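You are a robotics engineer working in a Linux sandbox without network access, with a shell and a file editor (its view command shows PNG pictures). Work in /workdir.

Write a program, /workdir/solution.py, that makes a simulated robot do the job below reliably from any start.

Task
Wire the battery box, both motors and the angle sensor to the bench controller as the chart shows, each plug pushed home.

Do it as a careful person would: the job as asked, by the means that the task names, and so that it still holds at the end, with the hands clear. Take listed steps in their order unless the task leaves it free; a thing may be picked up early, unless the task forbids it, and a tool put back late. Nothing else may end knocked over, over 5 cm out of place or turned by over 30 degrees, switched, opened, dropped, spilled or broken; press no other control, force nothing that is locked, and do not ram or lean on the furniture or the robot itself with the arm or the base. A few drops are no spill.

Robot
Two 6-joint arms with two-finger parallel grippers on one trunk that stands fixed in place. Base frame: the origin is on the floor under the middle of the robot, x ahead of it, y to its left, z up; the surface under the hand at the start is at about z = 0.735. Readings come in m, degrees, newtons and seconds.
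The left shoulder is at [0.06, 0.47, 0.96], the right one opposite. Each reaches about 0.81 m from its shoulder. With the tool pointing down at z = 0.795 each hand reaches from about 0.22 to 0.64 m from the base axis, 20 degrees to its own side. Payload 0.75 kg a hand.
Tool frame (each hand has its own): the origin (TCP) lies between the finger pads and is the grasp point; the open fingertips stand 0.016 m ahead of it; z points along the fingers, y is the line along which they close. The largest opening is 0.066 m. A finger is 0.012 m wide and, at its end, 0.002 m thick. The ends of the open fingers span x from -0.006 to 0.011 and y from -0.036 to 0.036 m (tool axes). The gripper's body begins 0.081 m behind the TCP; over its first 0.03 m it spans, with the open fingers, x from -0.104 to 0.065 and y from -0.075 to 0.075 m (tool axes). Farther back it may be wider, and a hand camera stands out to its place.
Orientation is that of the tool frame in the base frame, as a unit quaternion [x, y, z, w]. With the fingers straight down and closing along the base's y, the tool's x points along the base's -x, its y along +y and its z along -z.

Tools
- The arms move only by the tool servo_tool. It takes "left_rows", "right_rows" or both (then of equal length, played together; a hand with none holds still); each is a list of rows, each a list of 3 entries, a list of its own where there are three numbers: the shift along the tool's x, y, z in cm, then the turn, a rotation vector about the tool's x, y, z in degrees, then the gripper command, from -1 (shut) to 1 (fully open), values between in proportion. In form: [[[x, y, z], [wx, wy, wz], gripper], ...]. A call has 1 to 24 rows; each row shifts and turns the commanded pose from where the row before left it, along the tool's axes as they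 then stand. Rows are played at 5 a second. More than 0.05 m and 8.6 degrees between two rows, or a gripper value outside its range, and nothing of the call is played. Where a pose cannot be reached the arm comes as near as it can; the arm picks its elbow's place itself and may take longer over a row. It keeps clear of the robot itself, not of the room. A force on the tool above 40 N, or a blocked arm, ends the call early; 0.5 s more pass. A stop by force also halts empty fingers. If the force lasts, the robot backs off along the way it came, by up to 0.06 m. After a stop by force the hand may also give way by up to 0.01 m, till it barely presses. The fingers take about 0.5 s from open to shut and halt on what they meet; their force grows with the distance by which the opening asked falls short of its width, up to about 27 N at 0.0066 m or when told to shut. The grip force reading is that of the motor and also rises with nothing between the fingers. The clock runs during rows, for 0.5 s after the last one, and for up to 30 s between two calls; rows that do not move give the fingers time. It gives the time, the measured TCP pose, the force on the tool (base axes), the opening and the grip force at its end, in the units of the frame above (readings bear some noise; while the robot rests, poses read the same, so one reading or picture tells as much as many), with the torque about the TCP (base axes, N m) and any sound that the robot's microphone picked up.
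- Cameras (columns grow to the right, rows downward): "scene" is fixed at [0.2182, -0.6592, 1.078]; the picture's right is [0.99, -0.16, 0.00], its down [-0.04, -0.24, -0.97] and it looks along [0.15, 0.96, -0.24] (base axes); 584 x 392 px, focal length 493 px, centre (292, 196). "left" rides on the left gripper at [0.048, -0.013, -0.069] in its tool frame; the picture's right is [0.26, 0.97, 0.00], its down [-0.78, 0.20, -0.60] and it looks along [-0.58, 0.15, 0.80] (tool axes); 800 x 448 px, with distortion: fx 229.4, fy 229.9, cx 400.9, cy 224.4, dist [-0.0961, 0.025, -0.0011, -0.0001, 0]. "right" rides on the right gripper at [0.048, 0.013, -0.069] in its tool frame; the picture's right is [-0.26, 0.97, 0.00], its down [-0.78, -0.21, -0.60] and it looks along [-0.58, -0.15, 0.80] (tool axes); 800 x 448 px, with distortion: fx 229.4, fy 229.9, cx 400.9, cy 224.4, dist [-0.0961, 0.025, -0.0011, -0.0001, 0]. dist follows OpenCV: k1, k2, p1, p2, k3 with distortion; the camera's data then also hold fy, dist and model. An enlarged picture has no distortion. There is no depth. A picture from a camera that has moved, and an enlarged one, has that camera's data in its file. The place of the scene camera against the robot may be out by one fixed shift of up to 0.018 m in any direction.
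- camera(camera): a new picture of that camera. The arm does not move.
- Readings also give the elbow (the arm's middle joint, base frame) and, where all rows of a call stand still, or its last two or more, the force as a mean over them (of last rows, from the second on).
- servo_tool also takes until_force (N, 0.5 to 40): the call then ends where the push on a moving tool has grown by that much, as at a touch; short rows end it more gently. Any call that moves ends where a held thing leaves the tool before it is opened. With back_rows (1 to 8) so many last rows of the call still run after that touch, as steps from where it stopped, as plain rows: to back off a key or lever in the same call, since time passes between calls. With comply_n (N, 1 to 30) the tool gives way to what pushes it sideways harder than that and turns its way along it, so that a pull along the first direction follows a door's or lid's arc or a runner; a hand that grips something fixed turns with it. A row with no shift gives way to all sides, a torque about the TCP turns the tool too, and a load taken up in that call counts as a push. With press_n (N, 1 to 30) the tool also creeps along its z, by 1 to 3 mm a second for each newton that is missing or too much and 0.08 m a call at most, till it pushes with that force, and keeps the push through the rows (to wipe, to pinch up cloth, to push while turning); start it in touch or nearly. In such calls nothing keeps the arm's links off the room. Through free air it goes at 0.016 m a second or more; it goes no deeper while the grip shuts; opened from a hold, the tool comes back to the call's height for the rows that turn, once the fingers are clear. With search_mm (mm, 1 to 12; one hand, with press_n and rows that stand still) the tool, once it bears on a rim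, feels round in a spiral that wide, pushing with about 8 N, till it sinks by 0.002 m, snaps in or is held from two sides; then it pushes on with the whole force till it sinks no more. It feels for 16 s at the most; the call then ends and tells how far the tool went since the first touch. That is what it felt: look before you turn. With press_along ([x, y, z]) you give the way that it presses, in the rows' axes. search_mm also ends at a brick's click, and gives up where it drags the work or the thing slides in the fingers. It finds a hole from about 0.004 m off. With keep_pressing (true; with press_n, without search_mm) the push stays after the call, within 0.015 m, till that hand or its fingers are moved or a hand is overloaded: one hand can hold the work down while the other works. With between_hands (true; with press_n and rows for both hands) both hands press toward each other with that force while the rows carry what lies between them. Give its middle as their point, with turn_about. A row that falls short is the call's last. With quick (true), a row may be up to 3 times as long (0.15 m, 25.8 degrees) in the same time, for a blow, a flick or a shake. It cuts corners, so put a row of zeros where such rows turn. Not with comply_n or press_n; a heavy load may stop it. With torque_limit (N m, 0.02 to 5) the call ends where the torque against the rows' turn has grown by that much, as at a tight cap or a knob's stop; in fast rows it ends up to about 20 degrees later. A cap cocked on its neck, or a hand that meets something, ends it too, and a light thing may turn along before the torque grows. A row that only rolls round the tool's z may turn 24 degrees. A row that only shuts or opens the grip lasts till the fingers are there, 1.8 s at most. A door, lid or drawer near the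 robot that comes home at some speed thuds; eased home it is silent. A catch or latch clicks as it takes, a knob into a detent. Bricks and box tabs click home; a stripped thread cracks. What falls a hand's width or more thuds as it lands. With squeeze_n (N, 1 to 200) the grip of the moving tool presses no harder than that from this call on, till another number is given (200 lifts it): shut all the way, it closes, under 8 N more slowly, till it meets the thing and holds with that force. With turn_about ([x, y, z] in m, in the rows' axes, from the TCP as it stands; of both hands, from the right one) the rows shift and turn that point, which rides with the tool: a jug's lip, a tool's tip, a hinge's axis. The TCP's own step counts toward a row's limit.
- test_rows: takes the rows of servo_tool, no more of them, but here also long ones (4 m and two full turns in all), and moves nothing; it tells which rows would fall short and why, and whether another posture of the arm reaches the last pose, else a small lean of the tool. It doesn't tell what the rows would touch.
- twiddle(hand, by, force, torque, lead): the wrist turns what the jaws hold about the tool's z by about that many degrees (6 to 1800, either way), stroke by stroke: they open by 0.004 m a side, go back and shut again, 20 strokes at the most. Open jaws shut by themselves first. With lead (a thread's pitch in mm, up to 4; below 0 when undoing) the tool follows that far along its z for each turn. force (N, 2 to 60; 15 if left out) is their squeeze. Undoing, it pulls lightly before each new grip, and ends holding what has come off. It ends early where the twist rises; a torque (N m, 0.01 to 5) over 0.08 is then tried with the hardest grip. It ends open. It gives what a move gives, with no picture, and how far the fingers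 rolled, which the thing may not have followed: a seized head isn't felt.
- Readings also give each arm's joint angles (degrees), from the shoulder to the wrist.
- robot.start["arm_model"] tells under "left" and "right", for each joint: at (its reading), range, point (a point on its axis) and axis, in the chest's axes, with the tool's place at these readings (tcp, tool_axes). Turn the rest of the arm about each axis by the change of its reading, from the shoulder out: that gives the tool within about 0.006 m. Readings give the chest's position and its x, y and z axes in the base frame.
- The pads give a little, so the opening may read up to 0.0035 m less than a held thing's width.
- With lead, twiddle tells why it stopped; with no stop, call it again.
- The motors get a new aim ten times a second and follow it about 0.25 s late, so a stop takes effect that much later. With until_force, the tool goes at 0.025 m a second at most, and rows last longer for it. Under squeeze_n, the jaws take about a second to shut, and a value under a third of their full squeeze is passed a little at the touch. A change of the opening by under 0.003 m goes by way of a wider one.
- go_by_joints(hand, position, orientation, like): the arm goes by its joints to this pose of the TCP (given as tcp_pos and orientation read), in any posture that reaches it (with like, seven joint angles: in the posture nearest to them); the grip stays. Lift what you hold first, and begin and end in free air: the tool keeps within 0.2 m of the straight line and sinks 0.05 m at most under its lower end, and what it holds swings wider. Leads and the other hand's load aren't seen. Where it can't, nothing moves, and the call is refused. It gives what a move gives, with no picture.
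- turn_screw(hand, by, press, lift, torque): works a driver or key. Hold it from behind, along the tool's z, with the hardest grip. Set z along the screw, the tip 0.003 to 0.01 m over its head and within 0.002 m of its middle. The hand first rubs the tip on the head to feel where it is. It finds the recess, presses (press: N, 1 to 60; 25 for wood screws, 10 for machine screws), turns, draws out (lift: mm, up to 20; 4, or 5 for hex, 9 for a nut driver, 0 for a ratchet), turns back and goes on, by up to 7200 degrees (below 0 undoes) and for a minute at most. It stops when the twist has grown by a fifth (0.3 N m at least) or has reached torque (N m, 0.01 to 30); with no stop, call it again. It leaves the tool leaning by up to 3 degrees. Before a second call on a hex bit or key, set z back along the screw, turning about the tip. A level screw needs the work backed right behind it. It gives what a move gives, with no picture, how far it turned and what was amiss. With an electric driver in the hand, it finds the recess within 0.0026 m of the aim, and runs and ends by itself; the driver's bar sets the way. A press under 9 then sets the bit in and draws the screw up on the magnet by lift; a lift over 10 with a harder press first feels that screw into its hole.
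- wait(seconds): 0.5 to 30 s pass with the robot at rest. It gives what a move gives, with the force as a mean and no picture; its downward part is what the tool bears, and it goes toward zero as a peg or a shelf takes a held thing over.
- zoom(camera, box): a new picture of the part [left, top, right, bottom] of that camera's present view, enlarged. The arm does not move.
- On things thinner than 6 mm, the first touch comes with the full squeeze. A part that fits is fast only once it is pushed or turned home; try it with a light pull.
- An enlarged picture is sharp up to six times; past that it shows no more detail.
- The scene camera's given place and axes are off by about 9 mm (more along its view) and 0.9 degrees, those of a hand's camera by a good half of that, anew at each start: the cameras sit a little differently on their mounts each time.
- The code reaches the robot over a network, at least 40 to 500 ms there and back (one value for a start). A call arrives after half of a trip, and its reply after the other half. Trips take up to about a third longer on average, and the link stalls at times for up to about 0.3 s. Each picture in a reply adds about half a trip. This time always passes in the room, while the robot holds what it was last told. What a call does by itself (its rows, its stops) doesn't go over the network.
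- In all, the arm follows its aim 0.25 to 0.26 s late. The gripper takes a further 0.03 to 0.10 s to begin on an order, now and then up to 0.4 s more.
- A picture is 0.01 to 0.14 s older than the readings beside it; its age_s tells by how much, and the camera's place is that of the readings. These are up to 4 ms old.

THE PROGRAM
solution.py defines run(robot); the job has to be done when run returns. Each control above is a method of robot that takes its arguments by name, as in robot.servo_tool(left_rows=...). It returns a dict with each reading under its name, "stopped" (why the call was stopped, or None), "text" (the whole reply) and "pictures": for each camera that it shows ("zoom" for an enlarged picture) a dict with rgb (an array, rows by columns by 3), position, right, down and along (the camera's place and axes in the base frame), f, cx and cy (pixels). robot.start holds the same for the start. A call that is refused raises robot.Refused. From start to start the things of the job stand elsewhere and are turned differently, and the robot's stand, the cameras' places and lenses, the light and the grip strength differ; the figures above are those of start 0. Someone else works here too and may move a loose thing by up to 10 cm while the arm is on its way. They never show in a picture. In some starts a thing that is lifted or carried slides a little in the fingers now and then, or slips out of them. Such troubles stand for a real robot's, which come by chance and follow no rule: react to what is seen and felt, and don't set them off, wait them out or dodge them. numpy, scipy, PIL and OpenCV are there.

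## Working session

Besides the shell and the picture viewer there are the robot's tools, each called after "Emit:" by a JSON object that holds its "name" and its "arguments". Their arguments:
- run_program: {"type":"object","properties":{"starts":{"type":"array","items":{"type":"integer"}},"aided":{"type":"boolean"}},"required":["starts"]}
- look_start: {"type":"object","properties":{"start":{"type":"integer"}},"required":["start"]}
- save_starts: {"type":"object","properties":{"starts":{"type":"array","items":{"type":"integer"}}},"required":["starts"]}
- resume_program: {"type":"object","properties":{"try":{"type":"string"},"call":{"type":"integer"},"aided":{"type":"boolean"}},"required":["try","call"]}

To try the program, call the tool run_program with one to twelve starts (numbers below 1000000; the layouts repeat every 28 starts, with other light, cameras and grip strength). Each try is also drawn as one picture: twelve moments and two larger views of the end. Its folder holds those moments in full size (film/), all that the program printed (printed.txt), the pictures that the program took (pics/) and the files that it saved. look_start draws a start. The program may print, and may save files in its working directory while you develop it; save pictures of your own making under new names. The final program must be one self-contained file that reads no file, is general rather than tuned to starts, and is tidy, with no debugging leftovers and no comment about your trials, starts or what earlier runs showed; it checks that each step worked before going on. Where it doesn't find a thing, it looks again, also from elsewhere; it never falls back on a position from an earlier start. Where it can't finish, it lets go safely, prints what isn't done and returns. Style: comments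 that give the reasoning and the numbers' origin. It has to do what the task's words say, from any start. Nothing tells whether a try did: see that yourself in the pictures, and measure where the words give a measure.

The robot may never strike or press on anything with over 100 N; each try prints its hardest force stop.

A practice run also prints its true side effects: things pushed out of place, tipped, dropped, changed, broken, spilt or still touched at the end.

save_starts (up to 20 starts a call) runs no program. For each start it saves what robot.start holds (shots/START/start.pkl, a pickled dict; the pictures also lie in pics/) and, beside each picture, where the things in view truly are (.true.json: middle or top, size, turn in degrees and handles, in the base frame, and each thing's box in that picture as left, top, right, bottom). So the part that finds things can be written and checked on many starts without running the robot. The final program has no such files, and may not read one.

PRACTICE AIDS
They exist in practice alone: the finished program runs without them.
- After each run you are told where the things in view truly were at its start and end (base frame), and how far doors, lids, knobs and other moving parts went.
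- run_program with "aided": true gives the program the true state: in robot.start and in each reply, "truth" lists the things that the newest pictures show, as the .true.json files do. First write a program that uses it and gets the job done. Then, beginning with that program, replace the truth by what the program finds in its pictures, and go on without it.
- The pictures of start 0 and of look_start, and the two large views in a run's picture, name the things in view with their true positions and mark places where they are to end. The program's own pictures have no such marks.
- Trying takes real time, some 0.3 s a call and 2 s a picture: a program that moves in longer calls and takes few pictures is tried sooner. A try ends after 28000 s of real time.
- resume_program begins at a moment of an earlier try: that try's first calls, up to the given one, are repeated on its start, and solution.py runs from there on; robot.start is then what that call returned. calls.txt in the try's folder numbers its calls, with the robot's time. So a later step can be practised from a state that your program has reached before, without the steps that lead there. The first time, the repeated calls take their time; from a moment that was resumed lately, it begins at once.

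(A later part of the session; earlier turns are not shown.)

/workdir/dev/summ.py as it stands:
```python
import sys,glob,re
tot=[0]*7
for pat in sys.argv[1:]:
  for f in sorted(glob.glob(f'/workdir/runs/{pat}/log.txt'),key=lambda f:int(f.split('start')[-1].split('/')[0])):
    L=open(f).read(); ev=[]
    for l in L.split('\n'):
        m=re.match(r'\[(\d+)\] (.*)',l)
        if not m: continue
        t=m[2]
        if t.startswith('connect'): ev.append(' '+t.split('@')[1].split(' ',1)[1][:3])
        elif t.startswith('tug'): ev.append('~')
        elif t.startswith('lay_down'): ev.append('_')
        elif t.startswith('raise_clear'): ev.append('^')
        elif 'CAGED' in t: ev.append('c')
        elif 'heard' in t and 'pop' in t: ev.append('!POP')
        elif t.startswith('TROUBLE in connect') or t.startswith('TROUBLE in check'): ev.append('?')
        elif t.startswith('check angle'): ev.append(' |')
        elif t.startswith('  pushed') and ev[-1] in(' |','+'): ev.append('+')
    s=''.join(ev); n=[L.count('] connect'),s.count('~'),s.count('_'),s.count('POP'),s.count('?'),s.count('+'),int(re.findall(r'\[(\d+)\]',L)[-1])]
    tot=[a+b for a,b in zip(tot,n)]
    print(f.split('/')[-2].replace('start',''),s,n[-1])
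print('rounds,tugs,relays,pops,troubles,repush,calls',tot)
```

Emit:
{"name": "run_program", "arguments": {"starts": [1,2,13,14,15,17,23,24,26,34,35,37], "aided": true}}

```text
start 1: the program ran to its end; ended at 1192 s after 609 calls; force stops 0; side effects: none; picture: runs/029_start1/film.png
truly, at the start (base frame, m): red lead middle [0.351, 0.349, 0.738]; red plug middle [0.466, 0.35, 0.742], turned -116.0 degrees; red plug middle [0.42, 0.257, 0.742], turned -116.0 degrees; yellow lead middle [0.347, -0.068, 0.74]; yellow plug middle [0.417, -0.01, 0.742], turned -65.0 degrees; yellow plug middle [0.461, -0.104, 0.742], turned -65.0 degrees; blue lead middle [0.347, 0.139, 0.738]; blue plug middle [0.416, 0.046, 0.742], turned -117.0 degrees; blue plug middle [0.464, 0.138, 0.742], turned -117.0 degrees; green lead middle [0.268, -0.093, 0.738]; green plug middle [0.357, -0.167, 0.742], turned -103.0 degrees; green plug middle [0.381, -0.065, 0.742], turned -103.0 degrees; fork post middle [0.404, 0.505, 0.8], turned -90.0 degrees; throwing ball middle [0.404, 0.577, 0.769], turned 90.0 degrees; wiring chart middle [0.748, 0.049, 0.868], turned -84.0 degrees; boom extension middle [0.316, 0.587, 0.744], turned -92.0 degrees
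truly, at the end (base frame, m): red lead middle [0.424, 0.193, 0.749]; red plug middle [0.519, 0.285, 0.765], turned -90.0 degrees; red plug middle [0.52, 0.1, 0.765], turned -91.0 degrees; yellow lead middle [0.353, 0.134, 0.744]; yellow plug middle [0.521, 0.185, 0.765], turned -90.0 degrees; yellow plug middle [0.306, 0.02, 0.747], turned -98.0 degrees; blue lead middle [0.428, -0.035, 0.75]; blue plug middle [0.521, -0.154, 0.765], turned -94.0 degrees; blue plug middle [0.52, 0.065, 0.765], turned -86.0 degrees; green lead middle [0.428, -0.141, 0.748]; green plug middle [0.521, -0.254, 0.765], turned -93.0 degrees; green plug middle [0.52, -0.068, 0.765], turned -94.0 degrees
Trying again: the yellow plug does not lie where it was seen.
Trying again: the yellow cable does not lie where it was seen.
Trying again: the yellow cable cannot be got at.
Trying again: the yellow plug does not lie where it was seen.
Trying again: the yellow plug does not lie where it was seen.
Trying again: the left hand has come down on something.
Trying again: the yellow plug is not seen between the fingers.
Not done: the red plug for socket battery box is in, but was not seen to be home.
Not done: the red plug for socket PWR is in, but was not seen to be home.
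Not done: the yellow plug for socket winch motor is in, but was not seen to be home.
Not done: the yellow plug for socket B is not in.
Not done: the blue plug for socket catch motor is in, but was not seen to be home.
Not done: the blue plug for socket A is in, but was not seen to be home.
Not done: the green plug for socket angle sensor is in, but was not seen to be home.
Not done: the green plug for socket 2 is in, but was not seen to be home.

start 2: the program ran to its end; ended at 611 s after 366 calls; force stops 0; side effects: none; picture: runs/029_start2/film.png
truly, at the start (base frame, m): red lead middle [0.246, 0.214, 0.738]; red plug middle [0.317, 0.298, 0.742], turned -66.0 degrees; red plug middle [0.363, 0.207, 0.742], turned -70.0 degrees; yellow lead middle [0.28, -0.038, 0.738]; yellow plug middle [0.392, -0.005, 0.742], turned -100.0 degrees; yellow plug middle [0.373, -0.108, 0.742], turned -100.0 degrees; blue lead middle [0.314, 0.113, 0.738]; blue plug middle [0.411, 0.048, 0.742], turned -96.0 degrees; blue plug middle [0.424, 0.152, 0.742], turned -98.0 degrees; green lead middle [0.301, -0.175, 0.738]; green plug middle [0.36, -0.275, 0.742], turned -123.0 degrees; green plug middle [0.417, -0.188, 0.742], turned -123.0 degrees; fork post middle [0.354, 0.505, 0.8], turned -90.0 degrees
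truly, at the end (base frame, m): red lead middle [0.374, 0.193, 0.749]; red plug middle [0.47, 0.285, 0.765], turned -90.0 degrees; red plug middle [0.47, 0.1, 0.765], turned -90.0 degrees; yellow lead middle [0.371, 0.108, 0.75]; yellow plug middle [0.471, 0.185, 0.765], turned -89.0 degrees; yellow plug middle [0.471, 0.032, 0.766], turned -90.0 degrees; blue lead middle [0.38, -0.044, 0.749]; blue plug middle [0.471, -0.155, 0.765], turned -91.0 degrees; blue plug middle [0.471, 0.066, 0.766], turned -89.0 degrees; green lead middle [0.374, -0.162, 0.749]; green plug middle [0.471, -0.255, 0.765], turned -89.0 degrees; green plug middle [0.471, -0.069, 0.765], turned -92.0 degrees; fork post middle [0.354, 0.505, 0.8], turned -90.0 degrees
All eight plugs are home.

start 13: the program ran to its end; ended at 561 s after 399 calls; force stops 0; side effects: none; picture: runs/029_start13/film.png
truly, at the start (base frame, m): red lead middle [0.306, 0.373, 0.738]; red plug middle [0.409, 0.423, 0.742], turned -91.0 degrees; red plug middle [0.407, 0.319, 0.742], turned -91.0 degrees; yellow lead middle [0.295, -0.064, 0.739]; yellow plug middle [0.367, 0.028, 0.742], turned -65.0 degrees; yellow plug middle [0.41, -0.067, 0.742], turned -65.0 degrees; blue lead middle [0.315, 0.143, 0.738]; blue plug middle [0.426, 0.109, 0.742], turned -81.0 degrees; blue plug middle [0.409, 0.211, 0.742], turned -81.0 degrees; green lead middle [0.257, -0.122, 0.738]; green plug middle [0.322, -0.216, 0.742], turned -119.0 degrees; green plug middle [0.375, -0.127, 0.742], turned -116.0 degrees; wiring chart middle [0.732, 0.148, 0.868], turned -97.0 degrees; fork post middle [0.354, 0.555, 0.8], turned -90.0 degrees
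truly, at the end (base frame, m): red lead middle [0.374, 0.243, 0.749]; red plug middle [0.469, 0.336, 0.765], turned -91.0 degrees; red plug middle [0.47, 0.15, 0.765], turned -90.0 degrees; yellow lead middle [0.39, 0.122, 0.756]; yellow plug middle [0.471, 0.235, 0.765], turned -89.0 degrees; yellow plug middle [0.471, 0.081, 0.765], turned -88.0 degrees; blue lead middle [0.39, -0.014, 0.75]; blue plug middle [0.471, -0.104, 0.765], turned -93.0 degrees; blue plug middle [0.471, 0.116, 0.765], turned -89.0 degrees; green lead middle [0.407, -0.065, 0.755]; green plug middle [0.471, -0.204, 0.765], turned -92.0 degrees; green plug middle [0.471, -0.019, 0.766], turned -92.0 degrees
All eight plugs are home.

start 14: the program ran to its end; ended at 541 s after 383 calls; force stops 0; side effects: none; picture: runs/029_start14/film.png
truly, at the start (base frame, m): red lead middle [0.246, 0.19, 0.738]; red plug middle [0.336, 0.261, 0.742], turned -79.0 degrees; red plug middle [0.356, 0.159, 0.742], turned -79.0 degrees; yellow lead middle [0.304, 0.005, 0.738]; yellow plug middle [0.42, 0.015, 0.742], turned -111.0 degrees; yellow plug middle [0.382, -0.082, 0.742], turned -111.0 degrees; blue lead middle [0.319, 0.151, 0.739]; blue plug middle [0.428, 0.112, 0.742], turned -83.0 degrees; blue plug middle [0.415, 0.215, 0.742], turned -83.0 degrees; green lead middle [0.27, -0.173, 0.738]; green plug middle [0.362, -0.244, 0.742], turned -101.0 degrees; green plug middle [0.382, -0.142, 0.742], turned -101.0 degrees; fork post middle [0.354, 0.555, 0.8], turned -90.0 degrees; throwing ball middle [0.354, 0.627, 0.769], turned 90.0 degrees; wiring chart middle [0.71, 0.124, 0.868], turned -88.0 degrees
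truly, at the end (base frame, m): red lead middle [0.374, 0.243, 0.75]; red plug middle [0.47, 0.335, 0.765], turned -90.0 degrees; red plug middle [0.47, 0.15, 0.765], turned -90.0 degrees; yellow lead middle [0.371, 0.156, 0.748]; yellow plug middle [0.471, 0.235, 0.765], turned -89.0 degrees; yellow plug middle [0.471, 0.082, 0.764], turned -90.0 degrees; blue lead middle [0.38, 0.003, 0.748]; blue plug middle [0.471, -0.105, 0.765], turned -90.0 degrees; blue plug middle [0.471, 0.115, 0.765], turned -88.0 degrees; green lead middle [0.374, -0.113, 0.749]; green plug middle [0.471, -0.205, 0.765], turned -91.0 degrees; green plug middle [0.471, -0.02, 0.764], turned -89.0 degrees
All eight plugs are home.

start 15: the program ran to its end; ended at 1056 s after 635 calls; force stops 1, the hardest at 40 N; side effects: none; picture: runs/029_start15/film.png
truly, at the start (base frame, m): red lead middle [0.244, 0.322, 0.738]; red plug middle [0.349, 0.367, 0.742], turned -94.0 degrees; red plug middle [0.342, 0.263, 0.742], turned -94.0 degrees; yellow lead middle [0.32, 0.006, 0.738]; yellow plug middle [0.434, 0.027, 0.742], turned -106.0 degrees; yellow plug middle [0.405, -0.073, 0.742], turned -106.0 degrees; blue lead middle [0.269, 0.132, 0.738]; blue plug middle [0.385, 0.125, 0.742], turned -67.0 degrees; blue plug middle [0.344, 0.22, 0.742], turned -67.0 degrees; green lead middle [0.323, -0.281, 0.738]; green plug middle [0.44, -0.282, 0.742], turned -64.0 degrees; green plug middle [0.394, -0.189, 0.742], turned -64.0 degrees; fork post middle [0.354, 0.555, 0.8], turned -90.0 degrees; throwing ball middle [0.354, 0.627, 0.769], turned 90.0 degrees; boom extension middle [0.267, 0.637, 0.744], turned -92.0 degrees
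truly, at the end (base frame, m): red lead middle [0.374, 0.242, 0.749]; red plug middle [0.469, 0.335, 0.764], turned -89.0 degrees; red plug middle [0.469, 0.15, 0.765], turned -90.0 degrees; yellow lead middle [0.371, 0.157, 0.748]; yellow plug middle [0.471, 0.235, 0.765], turned -90.0 degrees; yellow plug middle [0.471, 0.082, 0.765], turned -90.0 degrees; blue lead middle [0.368, 0.077, 0.755]; blue plug middle [0.358, -0.008, 0.746], turned -75.0 degrees; blue plug middle [0.471, 0.116, 0.765], turned 91.0 degrees; green lead middle [0.373, -0.122, 0.749]; green plug middle [0.471, -0.205, 0.766], turned -90.0 degrees; green plug middle [0.471, -0.02, 0.765], turned -90.0 degrees
Trying again: the fingers shut to 13.2 mm, which is not the width of the blue plug.
Trying again: the left arm was stopped: stopped in row 1 (left hand): the force on the tool passed its limit at 40 N (the readings are from after the stop); the commanded pose is now the measured one.
Trying again: the left hand has come down on something.
Trying again: the fingers shut to 12.7 mm, which is not the width of the blue plug.
Trying again: the fingers shut to 12.9 mm, which is not the width of the blue plug.
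Trying again: the fingers shut to 12.9 mm, which is not the width of the blue plug.
Trying again: the blue plug does not lie where it was seen.
Trying again: the blue cable cannot be got at.
Trying again: the fingers shut to 13.1 mm, which is not the width of the blue plug.
Trying again: the fingers shut to 13.0 mm, which is not the width of the blue plug.
Trying again: the blue cable cannot be got at.
Not done: the red plug for socket battery box is in, but was not seen to be home.
Not done: the red plug for socket PWR is in, but was not seen to be home.
Not done: the yellow plug for socket winch motor is in, but was not seen to be home.
Not done: the yellow plug for socket B is in, but was not seen to be home.
Not done: the blue plug for socket catch motor is not in.
Not done: the blue plug for socket A is in, but was not seen to be home.
Not done: the green plug for socket angle sensor is in, but was not seen to be home.
Not done: the green plug for socket 2 is in, but was not seen to be home.

start 17: the program ran to its end; ended at 678 s after 427 calls; force stops 0; side effects: none; picture: runs/029_start17/film.png
truly, at the start (base frame, m): red lead middle [0.295, 0.23, 0.738]; red plug middle [0.379, 0.308, 0.742], turned -74.0 degrees; red plug middle [0.408, 0.208, 0.742], turned -74.0 degrees; yellow lead middle [0.306, -0.144, 0.738]; yellow plug middle [0.376, -0.052, 0.742], turned -64.0 degrees; yellow plug middle [0.422, -0.145, 0.742], turned -64.0 degrees; blue lead middle [0.258, 0.034, 0.738]; blue plug middle [0.373, 0.023, 0.742], turned -69.0 degrees; blue plug middle [0.336, 0.12, 0.742], turned -69.0 degrees; green lead middle [0.296, -0.271, 0.738]; green plug middle [0.407, -0.306, 0.742], turned -81.0 degrees; green plug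 middle [0.39, -0.203, 0.742], turned -81.0 degrees
truly, at the end (base frame, m): red lead middle [0.374, 0.192, 0.751]; red plug middle [0.47, 0.285, 0.765], turned -90.0 degrees; red plug middle [0.469, 0.1, 0.766], turned -89.0 degrees; yellow lead middle [0.371, 0.107, 0.749]; yellow plug middle [0.471, 0.185, 0.765], turned -89.0 degrees; yellow plug middle [0.471, 0.032, 0.765], turned -90.0 degrees; blue lead middle [0.379, -0.043, 0.751]; blue plug middle [0.471, -0.155, 0.766], turned -91.0 degrees; blue plug middle [0.471, 0.066, 0.765], turned -90.0 degrees; green lead middle [0.374, -0.163, 0.749]; green plug middle [0.471, -0.255, 0.765], turned -90.0 degrees; green plug middle [0.471, -0.07, 0.765], turned -90.0 degrees; fork post middle [0.354, 0.505, 0.8], turned -90.0 degrees
All eight plugs are home.

start 23: the program ran to its end; ended at 1143 s after 666 calls; force stops 0; side effects: none; picture: runs/029_start23/film.png
truly, at the start (base frame, m): red lead middle [0.382, 0.174, 0.738]; red plug middle [0.483, 0.227, 0.742], turned -89.0 degrees; red plug middle [0.485, 0.123, 0.742], turned -89.0 degrees; yellow lead middle [0.305, -0.147, 0.738]; yellow plug middle [0.418, -0.12, 0.742], turned -103.0 degrees; yellow plug middle [0.394, -0.221, 0.742], turned -103.0 degrees; blue lead middle [0.332, 0.052, 0.738]; blue plug middle [0.426, -0.016, 0.742], turned -99.0 degrees; blue plug middle [0.443, 0.087, 0.742], turned -99.0 degrees; green lead middle [0.253, -0.297, 0.737]; green plug middle [0.339, -0.374, 0.742], turned -105.0 degrees; green plug middle [0.367, -0.274, 0.742], turned -105.0 degrees; fork post middle [0.404, 0.405, 0.8], turned -90.0 degrees; throwing ball middle [0.404, 0.477, 0.769], turned 90.0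 degrees
truly, at the end (base frame, m): red lead middle [0.433, 0.069, 0.755]; red plug middle [0.52, 0.185, 0.765], turned -89.0 degrees; red plug middle [0.52, 0.0, 0.765], turned -90.0 degrees; yellow lead middle [0.389, -0.068, 0.748]; yellow plug middle [0.378, -0.082, 0.743], turned 127.0 degrees; yellow plug middle [0.521, -0.069, 0.765], turned 92.0 degrees; blue lead middle [0.445, -0.121, 0.748]; blue plug middle [0.521, -0.254, 0.765], turned -92.0 degrees; blue plug middle [0.521, -0.034, 0.765], turned -91.0 degrees; green lead middle [0.424, -0.263, 0.749]; green plug middle [0.521, -0.356, 0.765], turned -89.0 degrees; green plug middle [0.521, -0.17, 0.765], turned -90.0 degrees; fork post middle [0.404, 0.405, 0.8], turned -90.0 degrees
Trying again: the fingers shut to 12.6 mm, which is not the width of the yellow plug.
Trying again: the fingers shut to 19.7 mm, which is not the width of the yellow plug.
Trying again: the fingers shut to 19.5 mm, which is not the width of the yellow plug.
Trying again: the yellow plug does not lie where it was seen.
Trying again: the yellow plug does not lie where it was seen.
Trying again: the yellow plug does not lie where it was seen.
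Not done: the red plug for socket battery box is in, but was not seen to be home.
Not done: the red plug for socket PWR is in, but was not seen to be home.
Not done: the yellow plug for socket winch motor is not in.
Not done: the yellow plug for socket B is in, but was not seen to be home.
Not done: the blue plug for socket catch motor is in, but was not seen to be home.
Not done: the blue plug for socket A is in, but was not seen to be home.
Not done: the green plug for socket angle sensor is in, but was not seen to be home.
Not done: the green plug for socket 2 is in, but was not seen to be home.

start 24: the program ran to its end; ended at 533 s after 363 calls; force stops 0; side effects: none; picture: runs/029_start24/film.png
truly, at the start (base frame, m): red lead middle [0.246, 0.197, 0.738]; red plug middle [0.359, 0.173, 0.742], turned -129.0 degrees; red plug middle [0.293, 0.093, 0.742], turned -129.0 degrees; yellow lead middle [0.328, -0.101, 0.738]; yellow plug middle [0.393, -0.006, 0.742], turned -63.0 degrees; yellow plug middle [0.444, -0.097, 0.742], turned -61.0 degrees; blue lead middle [0.302, 0.002, 0.739]; blue plug middle [0.406, -0.052, 0.742], turned -92.0 degrees; blue plug middle [0.406, 0.052, 0.742], turned -90.0 degrees; green lead middle [0.297, -0.349, 0.738]; green plug middle [0.403, -0.399, 0.742], turned -88.0 degrees; green plug middle [0.4, -0.295, 0.742], turned -88.0 degrees; fork post middle [0.354, 0.405, 0.8], turned -90.0 degrees; throwing ball middle [0.354, 0.477, 0.769], turned 90.0 degrees; wiring chart middle [0.75, -0.152, 0.868], turned -89.0 degrees
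truly, at the end (base frame, m): red lead middle [0.374, 0.092, 0.75]; red plug middle [0.47, 0.185, 0.765], turned -90.0 degrees; red plug middle [0.469, 0.0, 0.765], turned -89.0 degrees; yellow lead middle [0.372, 0.005, 0.748]; yellow plug middle [0.471, 0.085, 0.765], turned -90.0 degrees; yellow plug middle [0.471, -0.068, 0.765], turned -90.0 degrees; blue lead middle [0.379, -0.144, 0.751]; blue plug middle [0.471, -0.255, 0.765], turned -90.0 degrees; blue plug middle [0.471, -0.034, 0.764], turned -89.0 degrees; green lead middle [0.374, -0.263, 0.748]; green plug middle [0.471, -0.355, 0.765], turned -90.0 degrees; green plug middle [0.471, -0.17, 0.765], turned -90.0 degrees; fork post middle [0.354, 0.405, 0.8], turned -90.0 degrees; throwing ball middle [0.354, 0.477, 0.769], turned 90.0 degrees; boom extension middle [0.267, 0.487, 0.744], turned -92.0 degrees
All eight plugs are home.

start 26: the program ran to its end; ended at 583 s after 384 calls; force stops 0; side effects: none; picture: runs/029_start26/film.png
truly, at the start (base frame, m): red lead middle [0.247, 0.129, 0.739]; red plug middle [0.312, 0.223, 0.742], turned -61.0 degrees; red plug middle [0.359, 0.133, 0.742], turned -60.0 degrees; yellow lead middle [0.323, -0.169, 0.738]; yellow plug middle [0.415, -0.097, 0.742], turned -79.0 degrees; yellow plug middle [0.435, -0.199, 0.742], turned -79.0 degrees; blue lead middle [0.296, 0.026, 0.738]; blue plug middle [0.399, -0.026, 0.742], turned -89.0 degrees; blue plug middle [0.401, 0.078, 0.742], turned -91.0 degrees; green lead middle [0.308, -0.307, 0.738]; green plug middle [0.399, -0.38, 0.742], turned -102.0 degrees; green plug middle [0.421, -0.278, 0.742], turned -102.0 degrees; fork post middle [0.354, 0.405, 0.8],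 turned -90.0 degrees; wiring chart middle [0.711, -0.074, 0.868], turned -91.0 degrees
truly, at the end (base frame, m): red lead middle [0.374, 0.092, 0.75]; red plug middle [0.469, 0.185, 0.766], turned -90.0 degrees; red plug middle [0.469, 0.0, 0.765], turned -89.0 degrees; yellow lead middle [0.371, 0.009, 0.75]; yellow plug middle [0.471, 0.085, 0.765], turned -90.0 degrees; yellow plug middle [0.471, -0.068, 0.765], turned -90.0 degrees; blue lead middle [0.38, -0.144, 0.749]; blue plug middle [0.472, -0.255, 0.765], turned -91.0 degrees; blue plug middle [0.471, -0.034, 0.765], turned -89.0 degrees; green lead middle [0.374, -0.263, 0.749]; green plug middle [0.472, -0.355, 0.765], turned -90.0 degrees; green plug middle [0.471, -0.17, 0.764], turned -90.0 degrees; fork post middle [0.354, 0.405, 0.8], turned -90.0 degrees; throwing ball middle [0.354, 0.477, 0.769], turned 90.0 degrees; boom extension middle [0.266, 0.487, 0.744], turned -92.0 degrees
All eight plugs are home.

start 34: the program ran to its end; ended at 833 s after 508 calls; force stops 0; side effects: none; picture: runs/029_start34/film.png
truly, at the start (base frame, m): red lead middle [0.313, 0.237, 0.738]; red plug middle [0.407, 0.304, 0.742], turned -82.0 degrees; red plug middle [0.422, 0.201, 0.742], turned -82.0 degrees; yellow lead middle [0.331, -0.077, 0.738]; yellow plug middle [0.44, -0.031, 0.742], turned -92.0 degrees; yellow plug middle [0.43, -0.134, 0.742], turned -94.0 degrees; blue lead middle [0.358, -0.021, 0.739]; blue plug middle [0.461, -0.076, 0.742], turned -93.0 degrees; blue plug middle [0.462, 0.027, 0.742], turned -91.0 degrees; green lead middle [0.253, -0.147, 0.738]; green plug middle [0.355, -0.199, 0.742], turned -90.0 degrees; green plug middle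 [0.36, -0.096, 0.742], turned -89.0 degrees; fork post middle [0.404, 0.505, 0.8], turned -90.0 degrees
truly, at the end (base frame, m): red lead middle [0.424, 0.193, 0.749]; red plug middle [0.519, 0.285, 0.765], turned -90.0 degrees; red plug middle [0.52, 0.1, 0.765], turned -90.0 degrees; yellow lead middle [0.423, 0.102, 0.75]; yellow plug middle [0.521, 0.185, 0.765], turned -89.0 degrees; yellow plug middle [0.521, 0.032, 0.765], turned -90.0 degrees; blue lead middle [0.429, -0.047, 0.752]; blue plug middle [0.521, -0.155, 0.765], turned -90.0 degrees; blue plug middle [0.522, 0.066, 0.765], turned -90.0 degrees; green lead middle [0.427, -0.148, 0.75]; green plug middle [0.521, -0.255, 0.765], turned -90.0 degrees; green plug middle [0.521, -0.07, 0.766], turned -90.0 degrees; fork post middle [0.404, 0.505, 0.8], turned -90.0 degrees
Trying again: the yellow plug does not lie where it was seen.
All eight plugs are home.

start 35: the program ran to its end; ended at 680 s after 444 calls; force stops 0; side effects: none; picture: runs/029_start35/film.png
truly, at the start (base frame, m): red lead middle [0.265, 0.284, 0.738]; red plug middle [0.374, 0.317, 0.742], turned -95.0 degrees; red plug middle [0.36, 0.229, 0.742], turned -94.0 degrees; yellow lead middle [0.283, -0.111, 0.738]; yellow plug middle [0.357, -0.021, 0.742], turned -67.0 degrees; yellow plug middle [0.399, -0.117, 0.742], turned -67.0 degrees; blue lead middle [0.282, 0.15, 0.738]; blue plug middle [0.339, 0.051, 0.742], turned -122.0 degrees; blue plug middle [0.399, 0.136, 0.742], turned -125.0 degrees; green lead middle [0.287, -0.284, 0.738]; green plug middle [0.398, -0.319, 0.742], turned -81.0 degrees; green plug middle [0.381, -0.216, 0.742], turned -81.0 degrees; wiring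 chart middle [0.727, 0.022, 0.868], turned -101.0 degrees
truly, at the end (base frame, m): red lead middle [0.373, 0.192, 0.748]; red plug middle [0.469, 0.285, 0.764], turned -90.0 degrees; red plug middle [0.469, 0.1, 0.765], turned -90.0 degrees; yellow lead middle [0.371, 0.11, 0.749]; yellow plug middle [0.471, 0.185, 0.765], turned -90.0 degrees; yellow plug middle [0.471, 0.033, 0.765], turned -92.0 degrees; blue lead middle [0.379, -0.045, 0.75]; blue plug middle [0.471, -0.155, 0.765], turned -90.0 degrees; blue plug middle [0.471, 0.066, 0.765], turned -90.0 degrees; green lead middle [0.374, -0.163, 0.749]; green plug middle [0.471, -0.255, 0.765], turned -90.0 degrees; green plug middle [0.471, -0.07, 0.765], turned -90.0 degrees; fork post middle [0.354, 0.505, 0.8], turned -90.0 degrees
All eight plugs are home.

start 37: the program ran to its end; ended at 655 s after 358 calls; force stops 0; side effects: none; picture: runs/029_start37/film.png
truly, at the start (base frame, m): red lead middle [0.33, 0.32, 0.738]; red plug middle [0.438, 0.359, 0.742], turned -97.0 degrees; red plug middle [0.425, 0.256, 0.742], turned -97.0 degrees; yellow lead middle [0.284, -0.036, 0.738]; yellow plug middle [0.4, -0.036, 0.742], turned -117.0 degrees; yellow plug middle [0.354, -0.129, 0.742], turned -117.0 degrees; blue lead middle [0.26, 0.049, 0.739]; blue plug middle [0.373, 0.022, 0.742], turned -76.0 degrees; blue plug middle [0.35, 0.124, 0.742], turned -77.0 degrees; green lead middle [0.314, -0.184, 0.738]; green plug middle [0.389, -0.272, 0.742], turned -114.0 degrees; green plug middle [0.432, -0.177, 0.742], turned -114.0 degrees; fork post middle [0.354, 0.505, 0.8], turned -90.0 degrees; wiring chart middle [0.707, 0.018, 0.868], turned -96.0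 degrees; throwing ball middle [0.354, 0.577, 0.769], turned 90.0 degrees
truly, at the end (base frame, m): red lead middle [0.374, 0.193, 0.749]; red plug middle [0.469, 0.285, 0.765], turned -90.0 degrees; red plug middle [0.47, 0.1, 0.765], turned -90.0 degrees; yellow lead middle [0.371, 0.109, 0.75]; yellow plug middle [0.471, 0.185, 0.765], turned -90.0 degrees; yellow plug middle [0.471, 0.032, 0.766], turned -89.0 degrees; blue lead middle [0.379, -0.045, 0.748]; blue plug middle [0.471, -0.154, 0.764], turned -91.0 degrees; blue plug middle [0.471, 0.066, 0.765], turned -89.0 degrees; green lead middle [0.374, -0.164, 0.749]; green plug middle [0.472, -0.255, 0.765], turned -91.0 degrees; green plug middle [0.471, -0.07, 0.765], turned -90.0 degrees; fork post middle [0.354, 0.505, 0.8], turned -90.0 degrees
All eight plugs are home.
```

```bash
cd /workdir/dev; python summ.py '029_*'; python dist.py '029_*'
```

```text
029_1  cat_ cat A PWR bat win_ win^ B_ B? 2 ang B~? B~!POP cat B~? B? B~!POP cat B? B~ B? B? B~ 609
029_2  cat_ cat A PWR bat win^ B ang 2 | 366
029_13  cat_ cat A PWR bat win^ B 2 ang^ | 399
029_14  cat_ cat win^ B ang 2 bat A PWR^ | 383
029_15  win B 2 ang cat^_ cat? A~ A cat? PWR bat cat? cat~!POP cat? A cat? cat~ cat? cat? cat~? cat? cat? cat~? 635
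029_17  win_ win B 2 ang cat A bat PWR^ |++ 427
029_23  bat PWR cat A^ win^_ win? B win? 2^ ang win? win? |++ win? win? win~ win^_ win^_ win^_ win^_ win^_ win^_ 666
029_24  ang 2 cat A B win bat PWR |+ 363
029_26  cat A PWR bat win^_ win^ B ang 2^ | 384
029_34  bat PWR A cat win^ B~ ang 2 B? B^ |+++++ 508
029_35  win B 2 ang cat~ cat_ cat^ A PWR bat |+++ 444
029_37  cat A PWR bat win^ B ang 2^ |+ 358
rounds,tugs,relays,pops,troubles,repush,calls [148, 14, 17, 3, 25, 14, 5542]
start1 23 209 [421 -16]@27 winch motor relay -> catch:-3/-10 | 402 [ 397 -117]@-136 B tug -> POP | 485 [ 401 -111]@-128 B tug -> POP
start13 9 
start14 9 
start15 23 251 [387 149]@30 A -> A:0/180 | 421 [304 67]@-104 catch motor tug -> POP | 456 [366 121]@60 A -> A:0/181
start17 9 
start2 9 
start23 21 
start24 8 
start26 9 
start34 10 214 [ 431 -138]@-77 B tug -> catch:-2/-8 A:-2/8 | 327 [ 458 -104]@-71 B -> angle:-1/-7 2:-1/-6
start35 10 
start37 8 
8 of 148
```

```bash
cd /workdir; ls; ls dev; ls runs | tail -40; wc -l dev/p*.py; cat solution.py
```

```text
dev
pics
runs
shots
solution.py
start0
view
__pycache__
ba0.py
banked19.py
brief.sh
build.sh
cal.py
cal_all.py
cal_fing.py
cal_plug.py
cal_row.py
cal_row2.py
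dist.py
exp1.py
exp2.py
exp3.py
exp4.py
exp5.py
h.py
ins.py
joint_err.pkl
kin.py
lay.pkl
lay.py
montage.py
old
old15
old20
old21
order.py
ov.py
p1_geometry.py
p2_models.py
p3_vision.py
p4_arm.py
p5_job.py
plot.py
probe.json
probe.py
pv.py
sol.py
sol15.py
stub.py
summ.py
t1.py
t10.py
t11.py
t12.py
t13.py
t14.py
t15.py
t16.py
t17.py
t18.py
t2.py
t3.py
t4.py
t5.py
t6.py
t7.py
t8.py
t9.py
top.py
vis.py
020_start26
020_start27
020_start28
020_start33
020_start34
020_start35
020_start36
020_start37
020_start39
021_start1
021_start13
021_start14
021_start15
021_start17
021_start2
021_start23
021_start24
021_start26
021_start34
021_start35
021_start37
022_start34
023_start34
024_start37
025_start14
026_start35
027_start26
028_start2
029_start1
029_start13
029_start14
029_start15
029_start17
029_start2
029_start23
029_start24
029_start26
029_start34
029_start35
029_start37
  100 dev/p1_geometry.py
  126 dev/p2_models.py
  293 dev/p3_vision.py
  194 dev/p4_arm.py
  682 dev/p5_job.py
   14 dev/plot.py
   40 dev/probe.py
   12 dev/pv.py
 1461 total
import sys; sys.path.insert(0,'/workdir/dev')
from h import main as run
```

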